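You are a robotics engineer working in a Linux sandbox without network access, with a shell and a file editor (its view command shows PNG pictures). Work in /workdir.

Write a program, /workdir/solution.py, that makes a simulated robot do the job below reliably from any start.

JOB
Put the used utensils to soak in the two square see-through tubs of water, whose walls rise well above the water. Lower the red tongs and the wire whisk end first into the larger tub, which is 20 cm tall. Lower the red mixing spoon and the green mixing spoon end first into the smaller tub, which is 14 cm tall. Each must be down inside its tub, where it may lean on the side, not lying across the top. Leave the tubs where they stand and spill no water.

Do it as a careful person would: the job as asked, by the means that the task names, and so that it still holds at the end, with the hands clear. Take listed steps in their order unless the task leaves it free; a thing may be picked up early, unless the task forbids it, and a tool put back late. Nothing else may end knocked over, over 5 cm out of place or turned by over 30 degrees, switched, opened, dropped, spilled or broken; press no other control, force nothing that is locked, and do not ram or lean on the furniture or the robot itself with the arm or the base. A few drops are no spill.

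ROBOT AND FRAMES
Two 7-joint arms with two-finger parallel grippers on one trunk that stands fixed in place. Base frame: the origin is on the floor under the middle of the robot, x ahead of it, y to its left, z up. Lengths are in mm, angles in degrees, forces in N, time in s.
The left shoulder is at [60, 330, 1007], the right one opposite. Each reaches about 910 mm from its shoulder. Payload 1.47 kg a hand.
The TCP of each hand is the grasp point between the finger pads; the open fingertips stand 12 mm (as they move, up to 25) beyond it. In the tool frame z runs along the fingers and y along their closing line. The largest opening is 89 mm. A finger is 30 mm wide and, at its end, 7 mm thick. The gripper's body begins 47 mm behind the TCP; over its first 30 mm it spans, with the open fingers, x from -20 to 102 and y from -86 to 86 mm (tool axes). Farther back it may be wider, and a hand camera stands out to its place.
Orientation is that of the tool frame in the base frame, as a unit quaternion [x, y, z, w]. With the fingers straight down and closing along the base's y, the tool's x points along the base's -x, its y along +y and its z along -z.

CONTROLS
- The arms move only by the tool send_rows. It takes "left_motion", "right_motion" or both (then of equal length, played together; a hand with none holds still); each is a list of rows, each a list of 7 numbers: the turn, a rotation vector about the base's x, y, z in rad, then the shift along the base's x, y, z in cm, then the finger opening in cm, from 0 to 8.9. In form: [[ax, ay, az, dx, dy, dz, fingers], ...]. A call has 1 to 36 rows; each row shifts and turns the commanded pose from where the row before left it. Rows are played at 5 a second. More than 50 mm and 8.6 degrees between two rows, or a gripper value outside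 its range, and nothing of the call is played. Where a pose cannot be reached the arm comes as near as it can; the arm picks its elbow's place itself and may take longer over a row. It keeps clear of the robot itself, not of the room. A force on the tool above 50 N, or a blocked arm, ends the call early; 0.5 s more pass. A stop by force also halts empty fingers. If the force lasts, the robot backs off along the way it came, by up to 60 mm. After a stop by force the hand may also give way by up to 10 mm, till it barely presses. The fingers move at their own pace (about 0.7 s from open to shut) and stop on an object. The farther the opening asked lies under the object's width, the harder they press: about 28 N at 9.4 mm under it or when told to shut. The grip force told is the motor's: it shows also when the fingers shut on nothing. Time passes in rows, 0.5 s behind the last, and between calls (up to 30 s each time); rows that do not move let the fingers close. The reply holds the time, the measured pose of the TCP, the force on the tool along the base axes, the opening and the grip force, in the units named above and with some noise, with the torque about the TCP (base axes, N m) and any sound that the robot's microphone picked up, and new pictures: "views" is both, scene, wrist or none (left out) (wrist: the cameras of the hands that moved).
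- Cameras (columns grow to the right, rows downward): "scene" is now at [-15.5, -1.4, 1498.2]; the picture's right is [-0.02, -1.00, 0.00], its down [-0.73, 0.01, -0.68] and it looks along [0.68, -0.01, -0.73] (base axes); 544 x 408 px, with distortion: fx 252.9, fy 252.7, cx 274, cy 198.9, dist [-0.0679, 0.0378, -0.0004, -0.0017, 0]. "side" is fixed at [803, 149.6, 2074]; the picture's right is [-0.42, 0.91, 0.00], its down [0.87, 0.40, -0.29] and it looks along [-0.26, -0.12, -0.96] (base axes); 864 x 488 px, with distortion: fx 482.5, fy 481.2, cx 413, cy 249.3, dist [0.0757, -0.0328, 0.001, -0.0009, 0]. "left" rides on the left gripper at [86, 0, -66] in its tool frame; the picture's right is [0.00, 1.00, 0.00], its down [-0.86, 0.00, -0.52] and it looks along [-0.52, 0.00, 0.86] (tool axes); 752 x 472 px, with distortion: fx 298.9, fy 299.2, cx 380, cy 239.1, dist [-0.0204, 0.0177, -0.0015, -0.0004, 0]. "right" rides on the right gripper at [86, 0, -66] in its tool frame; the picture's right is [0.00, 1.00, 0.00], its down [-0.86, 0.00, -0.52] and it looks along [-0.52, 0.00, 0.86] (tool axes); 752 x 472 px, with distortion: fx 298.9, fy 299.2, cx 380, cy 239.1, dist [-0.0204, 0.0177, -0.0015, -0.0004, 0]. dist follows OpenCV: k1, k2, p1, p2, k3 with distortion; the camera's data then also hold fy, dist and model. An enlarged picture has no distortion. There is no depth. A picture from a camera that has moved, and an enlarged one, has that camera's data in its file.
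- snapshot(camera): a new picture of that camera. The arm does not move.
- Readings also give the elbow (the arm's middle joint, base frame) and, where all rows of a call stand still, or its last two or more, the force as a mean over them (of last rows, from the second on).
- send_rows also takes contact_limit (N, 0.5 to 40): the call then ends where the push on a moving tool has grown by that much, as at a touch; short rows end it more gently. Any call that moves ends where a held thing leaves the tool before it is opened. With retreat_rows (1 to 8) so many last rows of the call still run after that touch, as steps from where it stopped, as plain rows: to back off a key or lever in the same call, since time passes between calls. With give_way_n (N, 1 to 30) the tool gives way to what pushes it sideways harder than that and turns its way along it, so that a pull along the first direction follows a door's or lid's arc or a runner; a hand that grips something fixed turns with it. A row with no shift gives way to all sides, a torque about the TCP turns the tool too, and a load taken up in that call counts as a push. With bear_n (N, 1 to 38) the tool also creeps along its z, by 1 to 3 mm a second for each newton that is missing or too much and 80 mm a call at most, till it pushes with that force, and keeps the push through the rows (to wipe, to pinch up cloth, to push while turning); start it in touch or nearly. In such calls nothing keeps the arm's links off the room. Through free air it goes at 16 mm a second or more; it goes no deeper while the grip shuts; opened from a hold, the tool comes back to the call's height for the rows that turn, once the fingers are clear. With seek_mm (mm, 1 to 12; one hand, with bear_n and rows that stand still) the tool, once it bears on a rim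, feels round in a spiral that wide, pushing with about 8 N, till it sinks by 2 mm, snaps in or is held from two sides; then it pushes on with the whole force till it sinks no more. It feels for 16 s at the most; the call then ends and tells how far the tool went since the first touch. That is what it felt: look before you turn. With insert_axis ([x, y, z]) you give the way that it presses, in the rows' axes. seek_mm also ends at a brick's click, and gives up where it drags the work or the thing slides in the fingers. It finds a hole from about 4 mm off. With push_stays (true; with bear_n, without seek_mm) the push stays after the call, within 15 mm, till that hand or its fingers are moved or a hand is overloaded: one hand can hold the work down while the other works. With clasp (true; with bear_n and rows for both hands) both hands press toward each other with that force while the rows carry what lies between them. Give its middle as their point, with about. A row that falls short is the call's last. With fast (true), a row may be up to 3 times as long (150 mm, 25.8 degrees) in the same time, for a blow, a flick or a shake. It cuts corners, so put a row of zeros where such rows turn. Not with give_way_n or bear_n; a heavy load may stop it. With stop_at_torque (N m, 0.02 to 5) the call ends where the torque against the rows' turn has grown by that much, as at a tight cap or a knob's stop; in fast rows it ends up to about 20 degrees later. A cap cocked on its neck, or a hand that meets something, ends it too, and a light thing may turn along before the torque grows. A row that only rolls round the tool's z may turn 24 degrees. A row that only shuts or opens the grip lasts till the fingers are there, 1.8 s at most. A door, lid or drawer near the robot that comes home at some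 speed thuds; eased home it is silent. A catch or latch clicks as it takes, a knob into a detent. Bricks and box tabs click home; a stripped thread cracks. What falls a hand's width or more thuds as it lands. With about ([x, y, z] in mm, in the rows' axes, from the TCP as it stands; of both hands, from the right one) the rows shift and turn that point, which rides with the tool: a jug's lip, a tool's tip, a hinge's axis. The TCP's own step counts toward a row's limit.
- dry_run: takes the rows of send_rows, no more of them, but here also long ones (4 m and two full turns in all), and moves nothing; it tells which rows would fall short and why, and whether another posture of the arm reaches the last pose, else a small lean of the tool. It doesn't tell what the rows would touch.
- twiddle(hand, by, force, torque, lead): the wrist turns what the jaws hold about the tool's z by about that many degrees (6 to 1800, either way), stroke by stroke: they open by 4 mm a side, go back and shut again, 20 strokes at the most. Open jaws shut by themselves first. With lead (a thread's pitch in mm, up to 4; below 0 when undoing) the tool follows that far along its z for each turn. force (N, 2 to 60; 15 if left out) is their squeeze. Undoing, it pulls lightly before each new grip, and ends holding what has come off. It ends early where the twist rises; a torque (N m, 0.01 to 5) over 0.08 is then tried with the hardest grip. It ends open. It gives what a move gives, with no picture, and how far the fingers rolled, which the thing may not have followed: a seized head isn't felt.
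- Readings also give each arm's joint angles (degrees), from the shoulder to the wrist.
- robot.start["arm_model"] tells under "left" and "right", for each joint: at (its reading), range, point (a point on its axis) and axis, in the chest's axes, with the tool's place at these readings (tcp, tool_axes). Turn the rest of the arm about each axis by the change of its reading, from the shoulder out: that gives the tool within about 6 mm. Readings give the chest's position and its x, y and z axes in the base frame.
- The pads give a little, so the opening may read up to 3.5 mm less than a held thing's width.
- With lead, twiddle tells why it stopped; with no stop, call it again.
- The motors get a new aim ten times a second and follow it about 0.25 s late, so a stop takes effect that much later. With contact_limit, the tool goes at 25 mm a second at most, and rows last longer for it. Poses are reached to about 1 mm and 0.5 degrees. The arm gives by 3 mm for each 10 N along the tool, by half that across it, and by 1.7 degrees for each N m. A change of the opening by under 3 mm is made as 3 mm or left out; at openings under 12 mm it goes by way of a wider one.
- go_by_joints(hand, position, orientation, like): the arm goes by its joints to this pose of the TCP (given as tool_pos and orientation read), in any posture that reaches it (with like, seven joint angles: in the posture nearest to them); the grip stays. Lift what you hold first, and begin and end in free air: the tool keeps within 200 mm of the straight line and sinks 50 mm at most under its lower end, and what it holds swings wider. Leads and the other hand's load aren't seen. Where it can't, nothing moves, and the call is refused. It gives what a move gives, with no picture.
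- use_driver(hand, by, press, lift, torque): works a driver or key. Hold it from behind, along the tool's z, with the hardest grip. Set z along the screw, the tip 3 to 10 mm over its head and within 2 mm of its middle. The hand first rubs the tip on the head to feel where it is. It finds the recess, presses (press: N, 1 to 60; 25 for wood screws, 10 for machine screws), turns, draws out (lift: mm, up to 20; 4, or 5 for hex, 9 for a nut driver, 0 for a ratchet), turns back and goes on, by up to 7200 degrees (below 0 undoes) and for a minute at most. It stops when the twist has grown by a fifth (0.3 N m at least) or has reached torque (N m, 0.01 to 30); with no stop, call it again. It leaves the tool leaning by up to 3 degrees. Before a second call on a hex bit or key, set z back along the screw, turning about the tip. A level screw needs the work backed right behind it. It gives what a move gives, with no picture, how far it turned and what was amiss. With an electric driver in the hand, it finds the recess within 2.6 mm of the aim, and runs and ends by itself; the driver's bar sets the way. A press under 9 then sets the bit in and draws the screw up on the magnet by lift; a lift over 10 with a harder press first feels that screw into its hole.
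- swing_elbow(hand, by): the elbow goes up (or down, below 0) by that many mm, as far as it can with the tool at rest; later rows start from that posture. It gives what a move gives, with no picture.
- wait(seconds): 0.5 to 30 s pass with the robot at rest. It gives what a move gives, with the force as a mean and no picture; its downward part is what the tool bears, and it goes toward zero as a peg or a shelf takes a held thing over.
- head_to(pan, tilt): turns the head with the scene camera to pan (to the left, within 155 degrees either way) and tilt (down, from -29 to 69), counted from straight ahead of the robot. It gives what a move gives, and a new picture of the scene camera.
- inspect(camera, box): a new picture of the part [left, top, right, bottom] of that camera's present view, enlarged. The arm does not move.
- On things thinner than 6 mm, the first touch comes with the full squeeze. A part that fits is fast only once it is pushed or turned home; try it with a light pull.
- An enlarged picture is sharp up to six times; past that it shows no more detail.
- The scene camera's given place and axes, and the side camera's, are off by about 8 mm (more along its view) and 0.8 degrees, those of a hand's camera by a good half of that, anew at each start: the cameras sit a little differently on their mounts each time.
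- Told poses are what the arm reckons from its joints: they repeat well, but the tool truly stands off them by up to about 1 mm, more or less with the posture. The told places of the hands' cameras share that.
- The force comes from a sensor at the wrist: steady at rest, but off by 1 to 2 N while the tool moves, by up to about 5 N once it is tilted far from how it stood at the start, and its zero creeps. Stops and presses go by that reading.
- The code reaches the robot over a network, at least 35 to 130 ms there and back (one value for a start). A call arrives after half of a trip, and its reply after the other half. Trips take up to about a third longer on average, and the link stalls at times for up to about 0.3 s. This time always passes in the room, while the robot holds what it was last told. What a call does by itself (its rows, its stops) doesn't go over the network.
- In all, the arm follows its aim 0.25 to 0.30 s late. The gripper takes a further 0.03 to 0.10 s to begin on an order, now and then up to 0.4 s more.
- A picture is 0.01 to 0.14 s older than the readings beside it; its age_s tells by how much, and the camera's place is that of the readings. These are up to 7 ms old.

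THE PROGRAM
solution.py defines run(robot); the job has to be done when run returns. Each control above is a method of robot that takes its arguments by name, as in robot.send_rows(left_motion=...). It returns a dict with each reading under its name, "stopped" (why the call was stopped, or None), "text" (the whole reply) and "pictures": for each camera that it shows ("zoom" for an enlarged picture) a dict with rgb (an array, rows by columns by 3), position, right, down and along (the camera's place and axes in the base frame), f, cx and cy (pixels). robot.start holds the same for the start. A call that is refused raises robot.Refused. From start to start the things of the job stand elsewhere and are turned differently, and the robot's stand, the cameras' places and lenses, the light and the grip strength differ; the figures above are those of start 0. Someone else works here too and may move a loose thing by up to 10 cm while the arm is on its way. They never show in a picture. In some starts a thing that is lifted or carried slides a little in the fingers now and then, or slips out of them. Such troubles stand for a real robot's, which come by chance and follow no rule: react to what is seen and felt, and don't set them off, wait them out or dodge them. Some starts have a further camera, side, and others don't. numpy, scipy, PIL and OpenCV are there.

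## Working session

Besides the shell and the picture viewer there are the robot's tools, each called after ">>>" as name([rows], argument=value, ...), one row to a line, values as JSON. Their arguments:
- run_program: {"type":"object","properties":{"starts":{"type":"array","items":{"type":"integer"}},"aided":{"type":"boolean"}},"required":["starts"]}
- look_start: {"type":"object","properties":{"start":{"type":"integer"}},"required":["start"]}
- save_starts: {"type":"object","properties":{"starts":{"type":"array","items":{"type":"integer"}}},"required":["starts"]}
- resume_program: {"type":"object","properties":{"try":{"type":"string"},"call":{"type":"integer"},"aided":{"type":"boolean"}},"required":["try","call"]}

Start 0 reads:
time: 0.0
left_tool_pos: [305.6, 93.9, 1250.9]
left_orientation: [0.002, 1.0, 0.0, 0.0]
left_force: [0.0, 0.0, 0.0]
left_wrist_torque: [0.0, 0.0, 0.0]
left_gripper_width: 88.8
left_finger_force: 0.1
left_joint angles: [36.3, -15.6, 5.5, 84.6, 1.6, 110.9, -138.0]
left_elbow: [34.0, 343.0, 1303.2]
right_tool_pos: [342.2, -191.4, 1279.4]
right_orientation: [0.0, 1.0, 0.0, 0.0]
right_force: [0.0, 0.0, 0.0]
right_wrist_torque: [0.0, 0.0, 0.0]
right_gripper_width: 88.8
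right_finger_force: 0.0
right_joint angles: [69.7, -20.0, -28.1, 79.4, -10.5, 118.0, -141.9]
right_elbow: [63.0, -392.0, 1298.2]
chest position: [-0.1, 0.1, 1007.0]
chest axes: [[1.0, 0.0, 0.0], [0.0, 1.0, 0.0], [0.0, 0.0, 1.0]]
head pan, tilt: [-0.9, 47.3]
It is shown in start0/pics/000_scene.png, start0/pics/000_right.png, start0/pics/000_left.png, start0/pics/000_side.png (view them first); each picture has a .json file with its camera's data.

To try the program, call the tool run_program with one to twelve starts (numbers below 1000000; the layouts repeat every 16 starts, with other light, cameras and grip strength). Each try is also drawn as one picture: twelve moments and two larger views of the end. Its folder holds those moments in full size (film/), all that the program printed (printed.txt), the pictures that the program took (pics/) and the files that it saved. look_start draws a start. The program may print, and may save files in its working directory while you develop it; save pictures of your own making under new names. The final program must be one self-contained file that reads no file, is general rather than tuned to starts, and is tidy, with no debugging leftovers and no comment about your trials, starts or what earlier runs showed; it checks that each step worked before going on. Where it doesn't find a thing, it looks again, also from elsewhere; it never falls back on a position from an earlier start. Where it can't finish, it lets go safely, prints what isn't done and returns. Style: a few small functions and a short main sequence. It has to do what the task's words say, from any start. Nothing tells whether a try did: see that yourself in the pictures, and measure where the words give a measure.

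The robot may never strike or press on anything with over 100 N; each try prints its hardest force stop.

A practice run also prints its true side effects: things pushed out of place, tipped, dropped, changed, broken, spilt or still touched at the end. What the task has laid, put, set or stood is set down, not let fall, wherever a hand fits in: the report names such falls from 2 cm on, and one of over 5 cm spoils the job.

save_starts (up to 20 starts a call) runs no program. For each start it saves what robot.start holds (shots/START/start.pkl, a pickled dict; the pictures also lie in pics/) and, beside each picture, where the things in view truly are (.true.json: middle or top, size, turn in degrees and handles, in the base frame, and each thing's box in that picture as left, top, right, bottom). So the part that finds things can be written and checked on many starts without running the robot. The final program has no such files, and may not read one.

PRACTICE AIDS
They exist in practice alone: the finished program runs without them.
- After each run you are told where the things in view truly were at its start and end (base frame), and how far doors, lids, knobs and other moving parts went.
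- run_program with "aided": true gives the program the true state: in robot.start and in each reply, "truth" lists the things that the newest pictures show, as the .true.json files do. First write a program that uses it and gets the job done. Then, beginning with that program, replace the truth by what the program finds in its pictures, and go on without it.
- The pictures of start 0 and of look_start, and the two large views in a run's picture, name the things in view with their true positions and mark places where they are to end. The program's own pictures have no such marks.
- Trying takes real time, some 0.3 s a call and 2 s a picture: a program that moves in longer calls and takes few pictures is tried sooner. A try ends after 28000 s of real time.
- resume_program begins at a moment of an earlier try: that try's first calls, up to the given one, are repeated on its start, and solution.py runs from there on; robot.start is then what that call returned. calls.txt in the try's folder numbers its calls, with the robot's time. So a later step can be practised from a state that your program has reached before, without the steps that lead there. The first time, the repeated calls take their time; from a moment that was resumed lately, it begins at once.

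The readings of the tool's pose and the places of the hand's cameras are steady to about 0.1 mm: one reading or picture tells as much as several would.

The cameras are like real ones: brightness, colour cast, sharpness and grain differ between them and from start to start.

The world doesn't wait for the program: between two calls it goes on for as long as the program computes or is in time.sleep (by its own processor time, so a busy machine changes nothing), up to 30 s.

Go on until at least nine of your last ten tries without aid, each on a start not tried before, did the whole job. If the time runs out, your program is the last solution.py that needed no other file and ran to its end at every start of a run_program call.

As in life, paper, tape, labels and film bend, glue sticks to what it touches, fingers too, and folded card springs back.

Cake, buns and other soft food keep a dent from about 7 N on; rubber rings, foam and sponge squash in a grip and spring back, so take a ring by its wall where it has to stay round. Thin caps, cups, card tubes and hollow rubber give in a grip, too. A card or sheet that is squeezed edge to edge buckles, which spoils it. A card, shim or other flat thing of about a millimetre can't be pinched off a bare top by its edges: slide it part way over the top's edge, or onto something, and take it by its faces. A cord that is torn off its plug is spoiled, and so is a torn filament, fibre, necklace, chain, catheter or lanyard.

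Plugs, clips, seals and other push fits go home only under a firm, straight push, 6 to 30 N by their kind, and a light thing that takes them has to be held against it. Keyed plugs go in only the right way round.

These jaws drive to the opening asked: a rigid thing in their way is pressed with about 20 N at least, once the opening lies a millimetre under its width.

```bash
cd /workdir; ls -laR . | head -50; for f in start0/pics/*.json; do echo $f; cat $f; echo; done; nproc; free -g; python3 -V; pip list 2>/dev/null
```

```text
.:
total 16
drwxr-xr-x  4 agent agent 4096 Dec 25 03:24 .
drwxr-xr-x 22 root  root  4096 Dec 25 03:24 ..
drwxr-xr-x  2 agent agent 4096 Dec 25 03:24 pics
drwxr-xr-x  3 agent agent 4096 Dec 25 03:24 start0

./pics:
total 8
drwxr-xr-x 2 agent agent 4096 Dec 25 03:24 .
drwxr-xr-x 4 agent agent 4096 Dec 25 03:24 ..

./start0:
total 12
drwxr-xr-x 3 agent agent 4096 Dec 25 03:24 .
drwxr-xr-x 4 agent agent 4096 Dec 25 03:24 ..
drwxr-xr-x 2 agent agent 4096 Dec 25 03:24 pics

./start0/pics:
total 1976
drwxr-xr-x 2 agent agent   4096 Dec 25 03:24 .
drwxr-xr-x 3 agent agent   4096 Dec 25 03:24 ..
-rw-r--r-- 1 agent agent    270 Jan  1  1970 000_left.json
-rw-r--r-- 1 agent agent 517441 Jan  1  1970 000_left.png
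-rw-r--r-- 1 agent agent    272 Jan  1  1970 000_right.json
-rw-r--r-- 1 agent agent 517223 Jan  1  1970 000_right.png
-rw-r--r-- 1 agent agent    274 Jan  1  1970 000_scene.json
-rw-r--r-- 1 agent agent 362782 Jan  1  1970 000_scene.png
-rw-r--r-- 1 agent agent    274 Jan  1  1970 000_side.json
-rw-r--r-- 1 agent agent 592763 Jan  1  1970 000_side.png
start0/pics/000_left.json
{"position": [218.9, 93.9, 1316.8], "right": [0.003, 1.0, 0.0007], "down": [0.856, -0.0029, 0.5171], "along": [0.5171, -0.0009, -0.856], "f": 298.9, "cx": 380.0, "cy": 239.1, "fy": 299.2, "dist": [-0.0204, 0.0177, -0.0015, -0.0004, 0], "model": "radial", "age_s": 0.097}
start0/pics/000_right.json
{"position": [255.0, -191.0, 1345.8], "right": [0.0007, 1.0, -0.0], "down": [0.8556, -0.0006, 0.5177], "along": [0.5177, -0.0003, -0.8556], "f": 298.9, "cx": 380.0, "cy": 239.1, "fy": 299.2, "dist": [-0.0204, 0.0177, -0.0015, -0.0004, 0], "model": "radial", "age_s": 0.09}
start0/pics/000_scene.json
{"position": [-15.5, -1.4, 1498.2], "right": [-0.0163, -0.9999, 0.0], "down": [-0.7346, 0.012, -0.6784], "along": [0.6783, -0.011, -0.7347], "f": 252.9, "cx": 274.0, "cy": 198.9, "fy": 252.7, "dist": [-0.0679, 0.0378, -0.0004, -0.0017, 0], "model": "radial", "age_s": 0.088}
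start0/pics/000_side.json
{"position": [803.0, 149.6, 2074.0], "right": [-0.4207, 0.9072, 0.0], "down": [0.8685, 0.4028, -0.2889], "along": [-0.2621, -0.1215, -0.9574], "f": 482.5, "cx": 413.0, "cy": 249.3, "fy": 481.2, "dist": [0.0757, -0.0328, 0.001, -0.0009, 0], "model": "radial", "age_s": 0.102}
2
               total        used        free      shared  buff/cache   available
Mem:               3           0           3           0           0           3
Swap:              0           0           0
Python 3.13.15
```

View /workdir/start0/pics/000_scene.png

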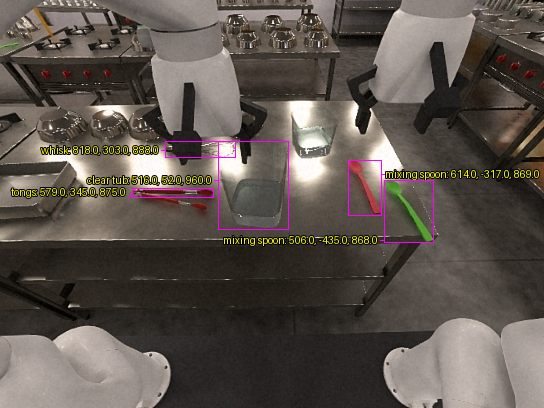

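View /workdir/start0/pics/000_right.png

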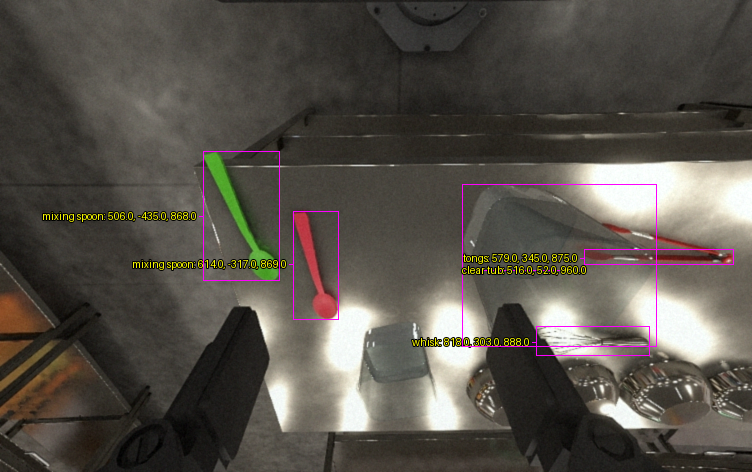

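View /workdir/start0/pics/000_left.png

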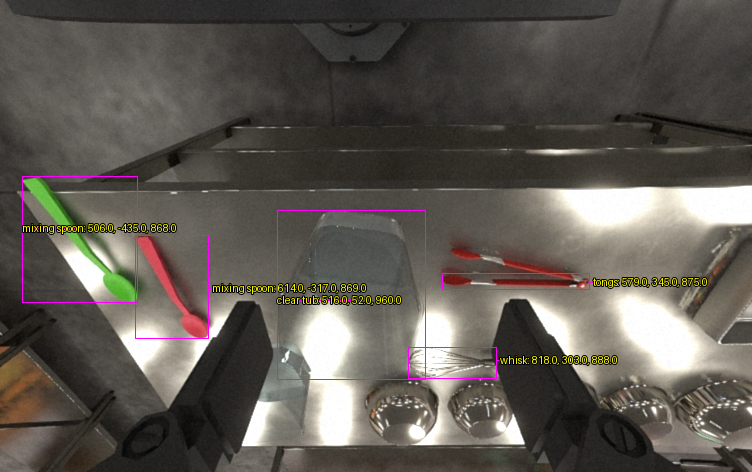

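View /workdir/start0/pics/000_side.png

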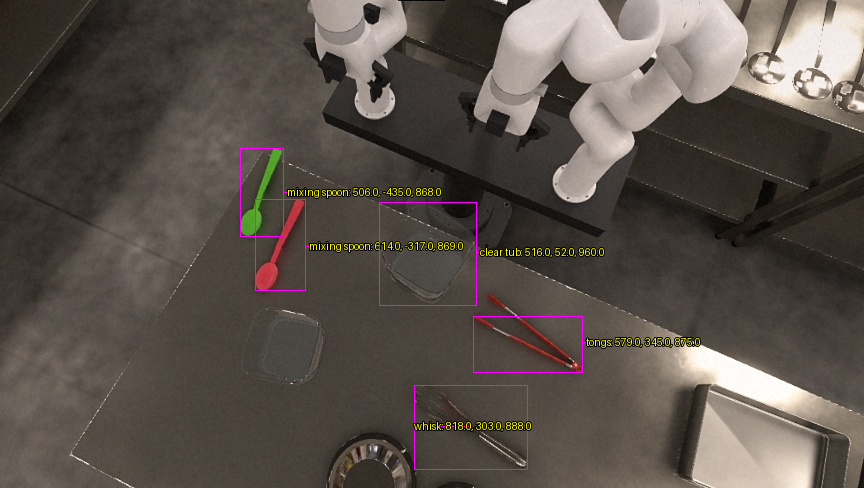

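>>> save_starts(starts=[0,1,2,3,4,5,6,7,8,9,10,11,12,13,14,15])

```text
shots/0: start.pkl, pics/000_scene.true.json, pics/000_right.true.json, pics/000_left.true.json, pics/000_side.true.json
shots/1: start.pkl, pics/000_scene.true.json, pics/000_right.true.json, pics/000_left.true.json, pics/000_side.true.json
shots/2: start.pkl, pics/000_scene.true.json, pics/000_right.true.json, pics/000_left.true.json, pics/000_side.true.json
shots/3: start.pkl, pics/000_scene.true.json, pics/000_right.true.json, pics/000_left.true.json, pics/000_side.true.json
shots/4: start.pkl, pics/000_scene.true.json, pics/000_right.true.json, pics/000_left.true.json, pics/000_side.true.json
shots/5: start.pkl, pics/000_scene.true.json, pics/000_right.true.json, pics/000_left.true.json, pics/000_side.true.json
shots/6: start.pkl, pics/000_scene.true.json, pics/000_right.true.json, pics/000_left.true.json, pics/000_side.true.json
shots/7: start.pkl, pics/000_scene.true.json, pics/000_right.true.json, pics/000_left.true.json, pics/000_side.true.json
shots/8: start.pkl, pics/000_scene.true.json, pics/000_right.true.json, pics/000_left.true.json, pics/000_side.true.json
shots/9: start.pkl, pics/000_scene.true.json, pics/000_right.true.json, pics/000_left.true.json, pics/000_side.true.json
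shots/10: start.pkl, pics/000_scene.true.json, pics/000_right.true.json, pics/000_left.true.json, pics/000_side.true.json
shots/11: start.pkl, pics/000_scene.true.json, pics/000_right.true.json, pics/000_left.true.json, pics/000_side.true.json
shots/12: start.pkl, pics/000_scene.true.json, pics/000_right.true.json, pics/000_left.true.json, pics/000_side.true.json
shots/13: start.pkl, pics/000_scene.true.json, pics/000_right.true.json, pics/000_left.true.json, pics/000_side.true.json
shots/14: start.pkl, pics/000_scene.true.json, pics/000_right.true.json, pics/000_left.true.json, pics/000_side.true.json
shots/15: start.pkl, pics/000_scene.true.json, pics/000_right.true.json, pics/000_left.true.json, pics/000_side.true.json
```

```bash
cd /workdir; mkdir -p my; python3 -c "
import pickle,cv2,numpy as np
for g in range(4):
    ims=[]
    for s in range(g*4,g*4+4):
        d=pickle.load(open(f'shots/{s}/start.pkl','rb'))
        im=cv2.resize(d['pictures']['scene']['rgb'][:,:,::-1],None,fx=1.6,fy=1.6,interpolation=cv2.INTER_CUBIC).copy()
        cv2.putText(im,str(s),(10,30),0,1,(0,255,255),2)
        ims.append(im)
    cv2.imwrite(f'my/sc{g}.png',np.vstack([np.hstack(ims[:2]),np.hstack(ims[2:])]))
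"
```

```text
(no output)
```

View /workdir/my/sc0.png

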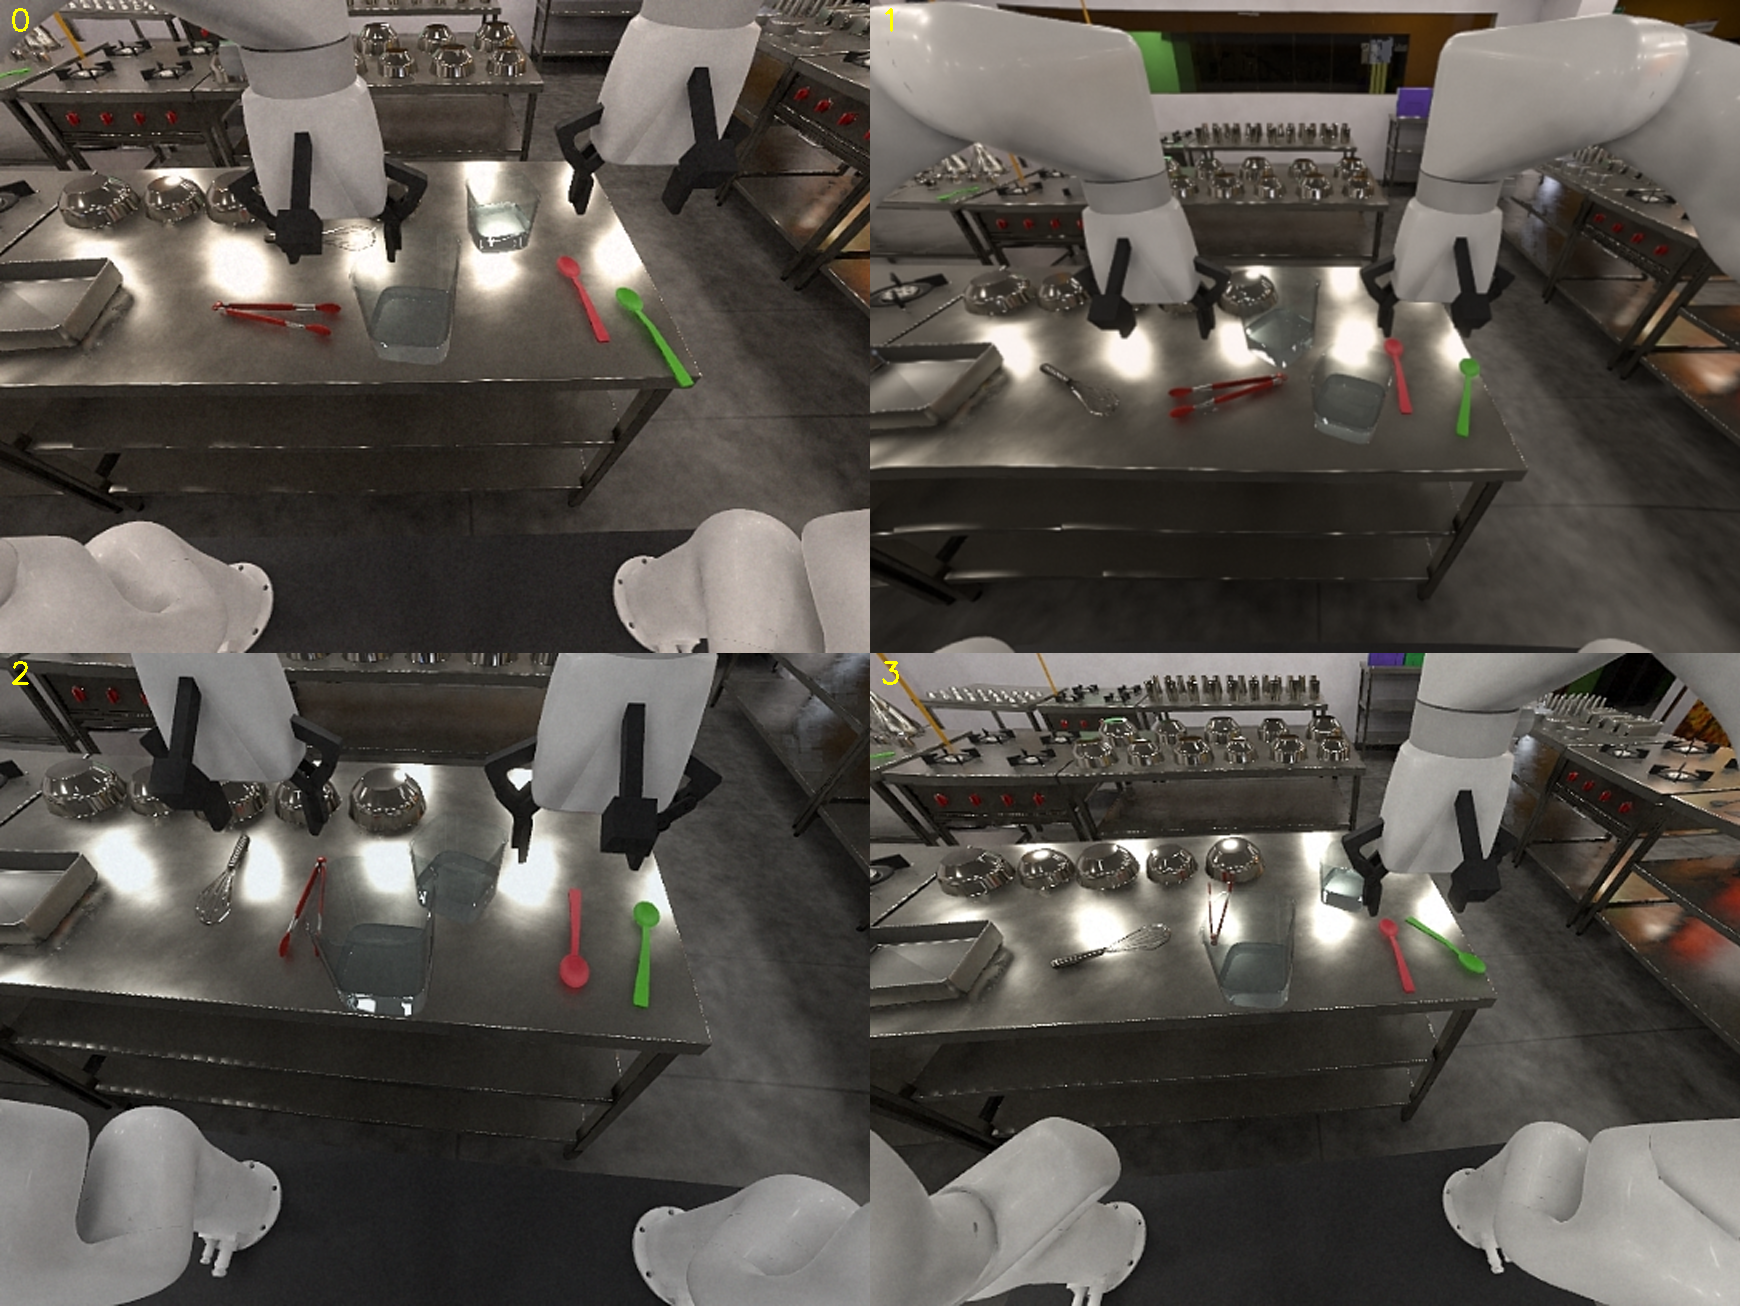

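View /workdir/my/sc1.png

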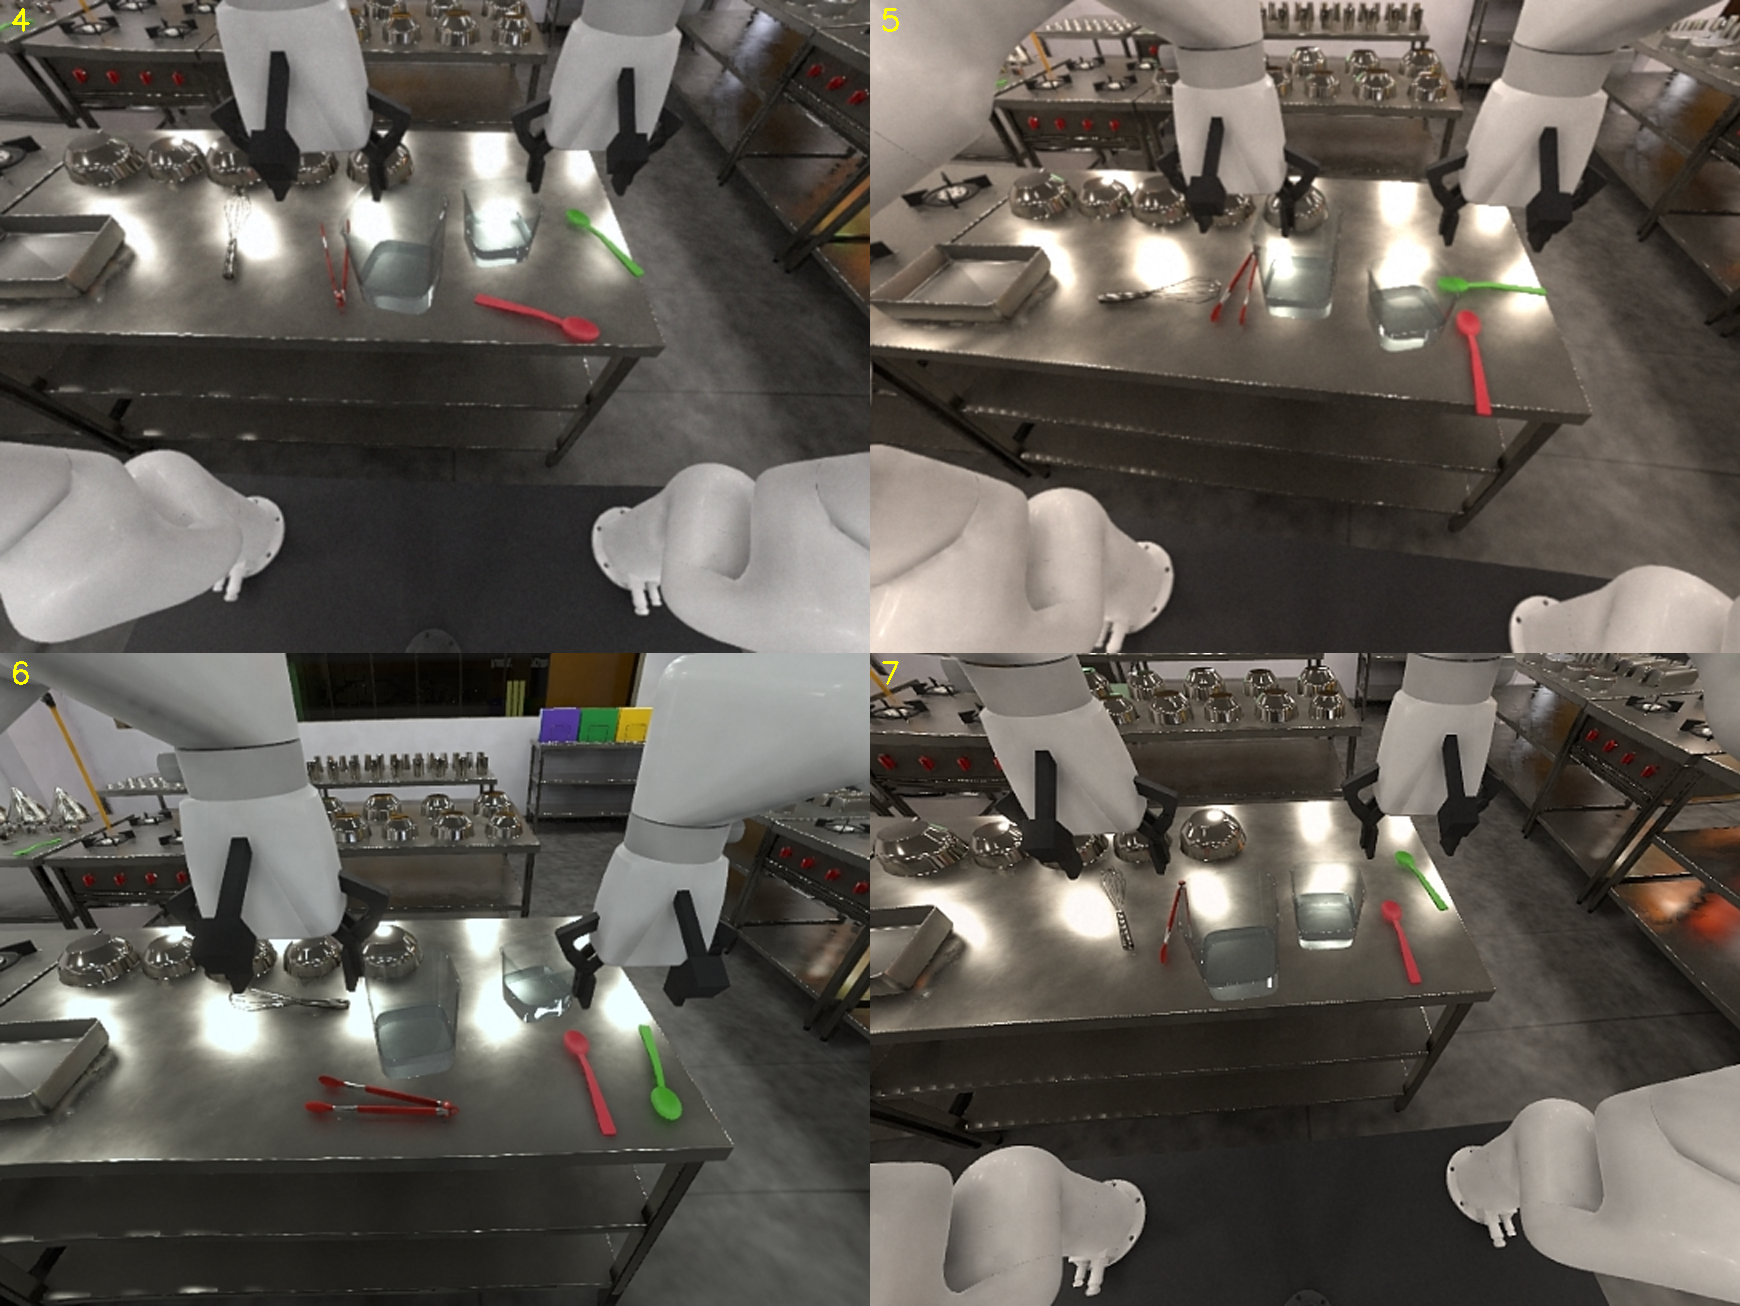

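View /workdir/my/sc2.png

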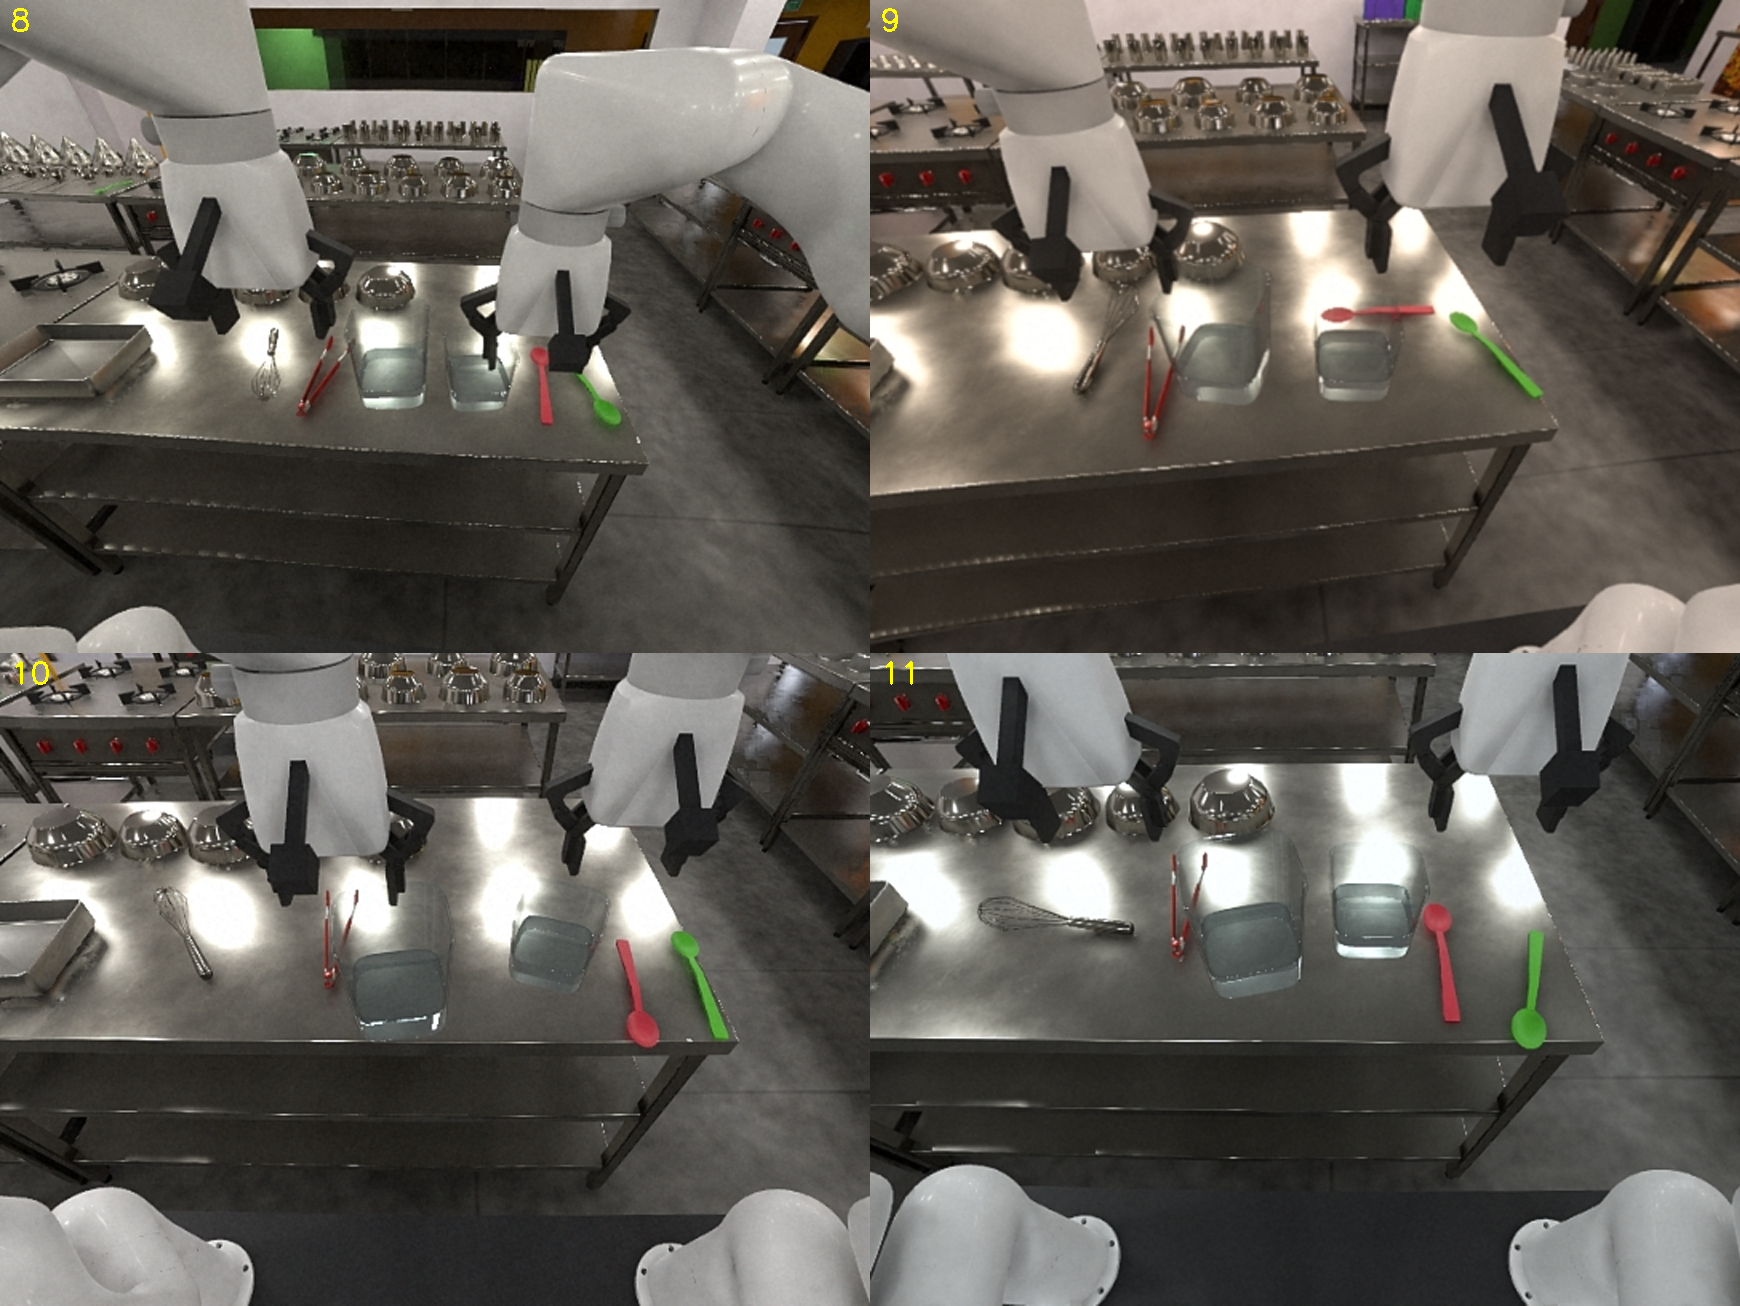

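View /workdir/my/sc3.png

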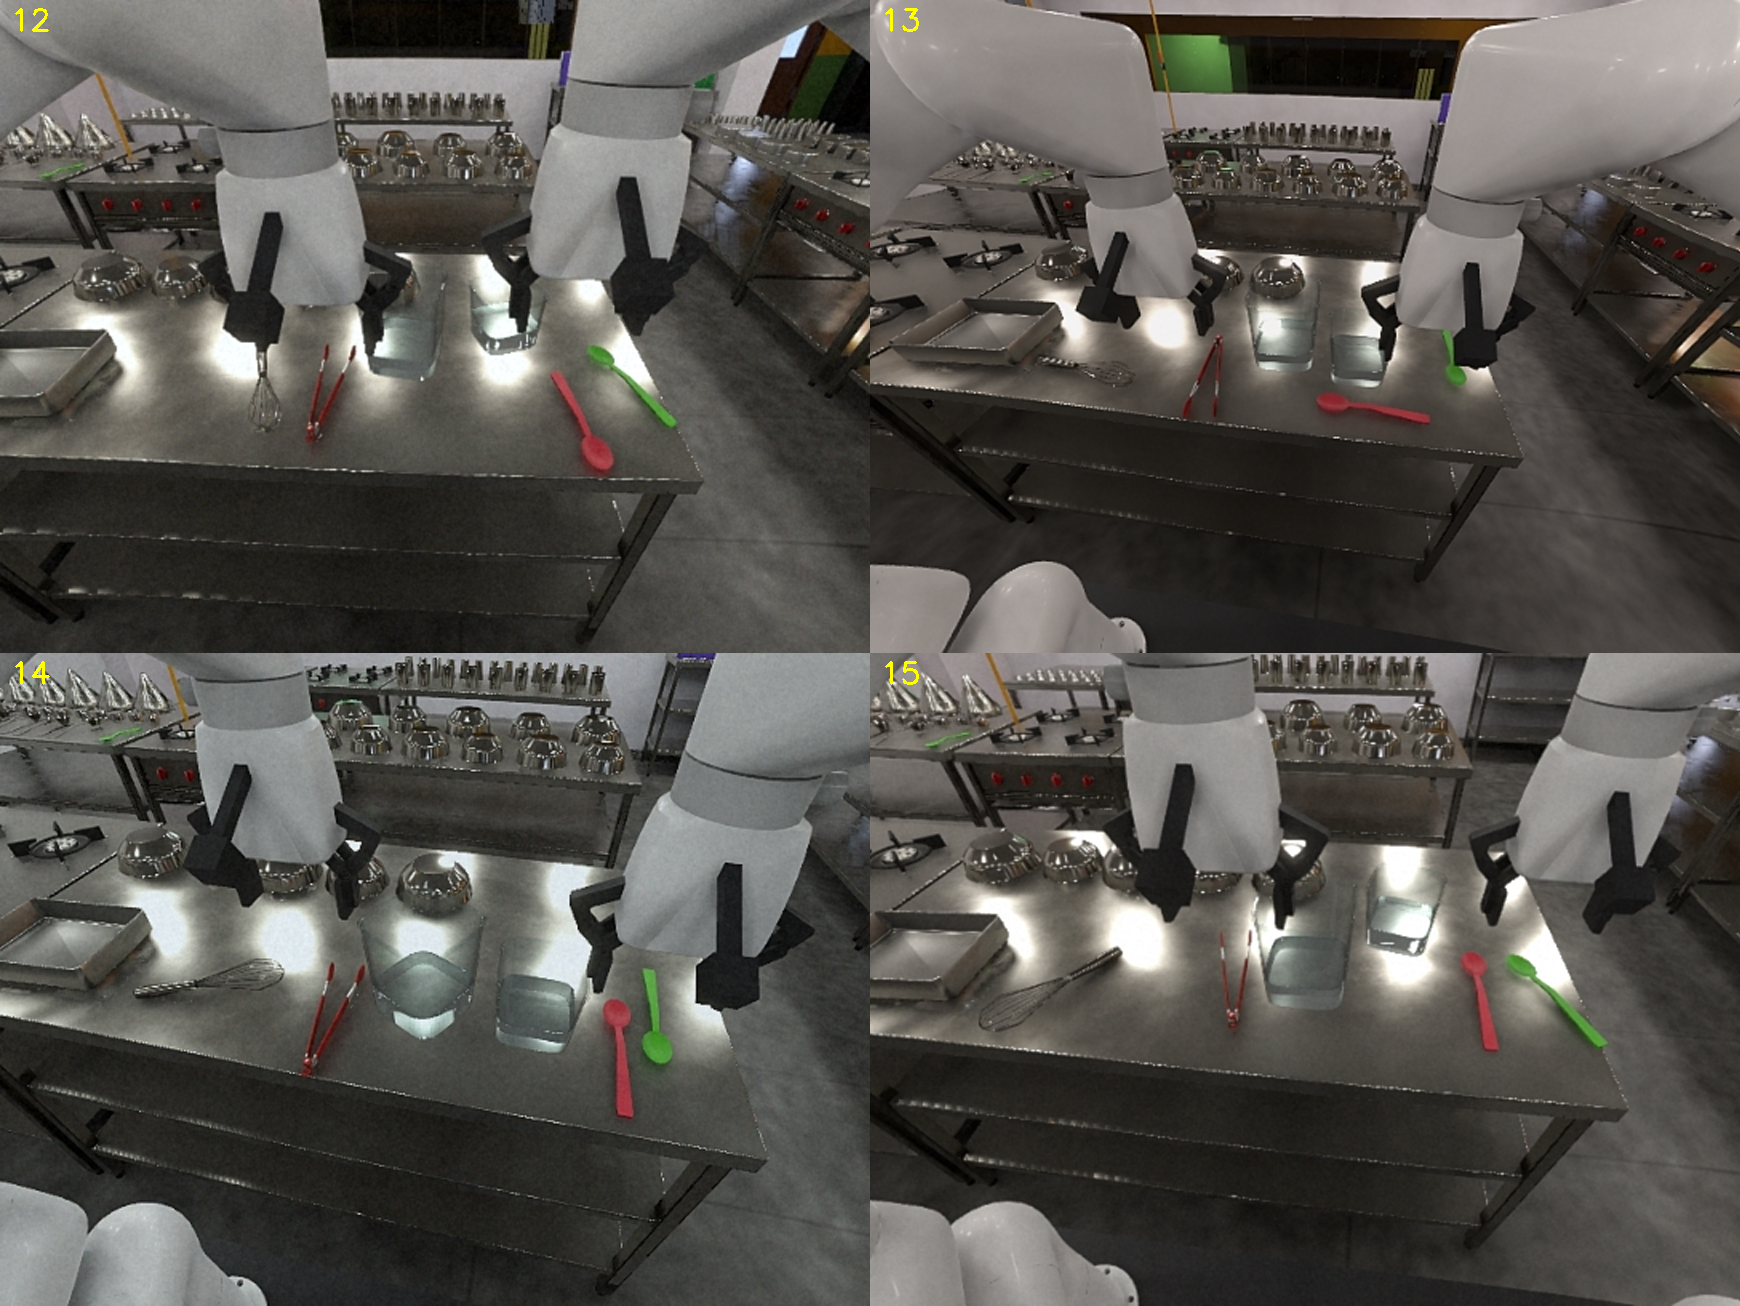

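```bash
cd /workdir; cat > base.py <<'E'
import numpy as np, pickle, time
from scipy.spatial.transform import Rotation as Rot
DOWN=np.diag([-1.,1.,-1.])
def rot(axis,deg):
    a=np.array(axis,float); return Rot.from_rotvec(a/np.linalg.norm(a)*np.radians(deg)).as_matrix()
class X:
    def __init__(s,robot):
        s.r=robot; s.last=robot.start; s.log=[]; s.grip={'left':8.9,'right':8.9}
    def pose(s,h): return np.array(s.last[h+'_tool_pos'],float),Rot.from_quat(s.last[h+'_orientation']).as_matrix()
    def call(s,name,tag='',**k):
        rep=getattr(s.r,name)(**k)
        if 'left_tool_pos' in rep or 'right_tool_pos' in rep: s.last={**s.last,**rep}
        s.log.append((name,tag,{a:b for a,b in k.items() if 'motion' not in a},rep)); return rep
    def rows(s,h,p,R,g=None,step=40,ang=7):
        p0,R0=s.pose(h); p=np.array(p,float)
        if g is not None: s.grip[h]=g/10
        rv=Rot.from_matrix(R@R0.T).as_rotvec(); d=p-p0
        n=int(max(np.ceil(np.linalg.norm(d)/step),np.ceil(np.degrees(np.linalg.norm(rv))/ang),1))
        return [[*map(float,rv/n),*map(float,d/n/10),s.grip[h]]]*n
    def go(s,h,p,R,g=None,step=40,ang=7,tag='',still=0,**k):
        rows=s.rows(h,p,R,g,step,ang)+[[0]*6+[s.grip[h]]]*still
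        for i in range(0,len(rows),36):
            rep=s.call('send_rows',tag,**{h+'_motion':rows[i:i+36]},**k)
            if rep['stopped']: break
        p1,R1=s.pose(h)
        print(tag,h,'t',rep['time'],'err',np.round(p1-p,1),round(np.degrees(Rot.from_matrix(R@R1.T).magnitude()),1),'F',rep[h+'_force'],rep[h+'_wrist_torque'],'w',rep[h+'_gripper_width'],rep[h+'_finger_force'],'q',rep[h+'_joint angles'],rep['stopped'])
        return rep
    def save(s,n='log.pkl'):
        pickle.dump((s.r.start,s.log),open(n,'wb'))
E
cat base.py > solution.py; cat >> solution.py <<'E'
def run(robot):
    x=X(robot)
    print(robot.start.keys())
    r=x.go('left',[330,480,1250],DOWN); print(r['text']); print(r.keys())
    r=x.go('right',[330,-480,1250],DOWN)
    r=x.call('head_to',pan=0,tilt=45); print(r['text'])
    print(r.get('truth'))
    r=x.call('inspect',camera='scene',box=[200,100,380,235]); print(r['text']); print({k:(v.shape if k=='rgb' else v) for k,v in r['pictures']['zoom'].items()})
    r=x.call('inspect',camera='scene',box=[210,140,300,240])
    print({k:(v.shape if k=='rgb' else v) for k,v in r['pictures']['zoom'].items()})
    r=x.call('dry_run',left_motion=[[0,0,0,60,0,-30,8.9]]); print(r)
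    r=x.call('dry_run',left_motion=[[0,0,0,10,0,-30,8.9]]); print(r)
    # camera straight down over things
    R=rot([0,1,0],31)@DOWN
    x.go('left',[450,50,1230],R,views='wrist')
    x.go('left',[450,50,1230],DOWN,views='wrist')
    x.go('left',[560,330,1100],DOWN,views='wrist')
    x.go('left',[700,330,1050],DOWN,views='wrist')
    r=x.call('inspect',camera='left',box=[200,120,550,340])
    print({k:(v.shape if k=='rgb' else v) for k,v in r['pictures']['zoom'].items()})
    x.go('left',[450,330,1250],DOWN)
    x.go('right',[560,-350,1100],DOWN,views='wrist')
    x.go('right',[650,-180,1200],DOWN,views='wrist')
    x.save()
E
```

```text
(no output)
```

>>> run_program(starts=[0], aided=true)

```text
start 0: the program ran to its end; ended at 26 s after 15 calls; force stops 0; side effects: none; picture: runs/002_start0/film.png
truly, at the start (base frame, mm): tongs middle [579.0, 345.0, 875.0], turned -99.0 degrees; whisk middle [818.0, 303.0, 888.0], turned -97.0 degrees; mixing spoon middle [614.0, -317.0, 869.0], turned 6.0 degrees; mixing spoon middle [506.0, -435.0, 868.0], turned 12.0 degrees; clear tub middle [516.0, 52.0, 960.0], turned -9.0 degrees
truly, at the end (base frame, mm): tongs middle [579.0, 345.0, 875.0], turned -99.0 degrees; tub top [516.0, 52.0, 864.0], turned -9.0 degrees; whisk middle [818.0, 303.0, 888.0], turned -97.0 degrees; mixing spoon middle [614.0, -317.0, 869.0], turned 6.0 degrees; mixing spoon middle [506.0, -435.0, 868.0], turned 12.0 degrees; clear tub middle [836.0, -152.0, 930.0], turned -167.0 degrees; clear tub middle [516.0, 52.0, 960.0], turned -9.0 degrees
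yaw': -99.0, 'tilt': 0, 'foot_top_z': [860.0, 890.0], 'handles': [[569.0, 378.0, 875.0]]}, {'name': 'whisk', 'centre': [818.0, 303.0, 888.0], 'size': [292.0, 64.0, 55.0], 'yaw': -97.0, 'tilt': 0, 'foot_top_z': [860.0, 915.0]}, {'name': 'mixing spoon', 'centre': [614.0, -317.0, 869.0], 'size': [260.0, 45.0, 17.0], 'yaw': 6.0, 'tilt': 0, 'foot_top_z': [860.0, 877.0]}, {'name': 'mixing spoon', 'centre': [506.0, -435.0, 868.0], 'size': [260.0, 45.0, 17.0], 'yaw': 12.0, 'tilt': 1, 'foot_top_z': [858.0, 878.0]}], 'pictures': {}}
{'stopped': None, 'text': 'every row is in reach', 'every row is in reach': '', 'truth': [{'name': 'tongs', 'centre': [579.0, 345.0, 875.0], 'size': [269.0, 45.0, 30.0], 'yaw': -99.0, 'tilt': 0, 'foot_top_z': [860.0, 890.0], 'handles': [[569.0, 378.0, 875.0]]}, {'name': 'whisk', 'centre': [818.0, 303.0, 888.0], 'size': [292.0, 64.0, 55.0], 'yaw': -97.0, 'tilt': 0, 'foot_top_z': [860.0, 915.0]}, {'name': 'mixing spoon', 'centre': [614.0, -317.0, 869.0], 'size': [260.0, 45.0, 17.0], 'yaw': 6.0, 'tilt': 0, 'foot_top_z': [860.0, 877.0]}, {'name': 'mixing spoon', 'centre': [506.0, -435.0, 868.0], 'size': [260.0, 45.0, 17.0], 'yaw': 12.0, 'tilt': 1, 'foot_top_z': [858.0, 878.0]}], 'pictures': {}}
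 left t 9.5 err [-25.   89.8   4.3] 6.8 F [-0.2, -0.3, 0.1] [0.04, -0.01, -0.02] w 88.8 0.1 q [32.8, 36.1, -52.1, 20.5, 47.0, 152.6, -159.9] None
 left t 11.1 err [-0.6  0.3  0.7] 0.4 F [0.0, -0.5, -0.4] [0.05, 0.0, 0.0] w 88.8 0.1 q [81.6, 23.2, -72.8, 55.9, 24.7, 115.0, -159.0] None
 left t 16.3 err [ 0.4  0.  -0.6] 0.3 F [-0.1, -0.1, -0.1] [0.02, -0.01, 0.0] w 88.8 0.0 q [-51.5, 7.7, 56.0, 89.8, -6.4, 85.6, -175.3] None
 left t 18.5 err [0.  0.8 0.9] 0.2 F [-0.6, -0.2, -0.3] [0.04, -0.09, -0.01] w 88.8 0.0 q [-19.5, 45.2, 45.2, 46.0, -30.7, 97.4, -168.4] None
{'position': array([ 613.4,  330.9, 1117.4]), 'right': array([-0.0017,  1.    ,  0.0019]), 'down': array([8.545e-01, 4.000e-04, 5.195e-01]), 'along': array([ 0.5194,  0.0024, -0.8545]), 'f': 637.6, 'cx': 386.3, 'cy': 254.5, 'age_s': 0.087, 'rgb': (472, 752, 3)}
 left t 21.9 err [ 0.5 -1.  -0.1] 0.3 F [0.1, 0.1, -0.1] [-0.01, 0.02, 0.0] w 88.8 0.0 q [-100.2, 17.1, 119.9, 75.0, -16.3, 112.9, -165.5] None
 right t 24.2 err [ 0.   0.3 -0.3] 0.3 F [-0.1, 0.4, 0.8] [-0.06, -0.01, 0.0] w 88.8 0.1 q [111.1, -40.0, -80.9, 86.4, -39.9, 98.8, -154.1] None
 right t 26.0 err [-23.9 -43.2 -27. ] 0.4 F [-0.2, -0.2, 0.5] [0.03, -0.02, 0.01] w 88.8 0.0 q [175.0, -45.6, -110.9, 25.2, -51.7, 121.4, -157.4] None
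```

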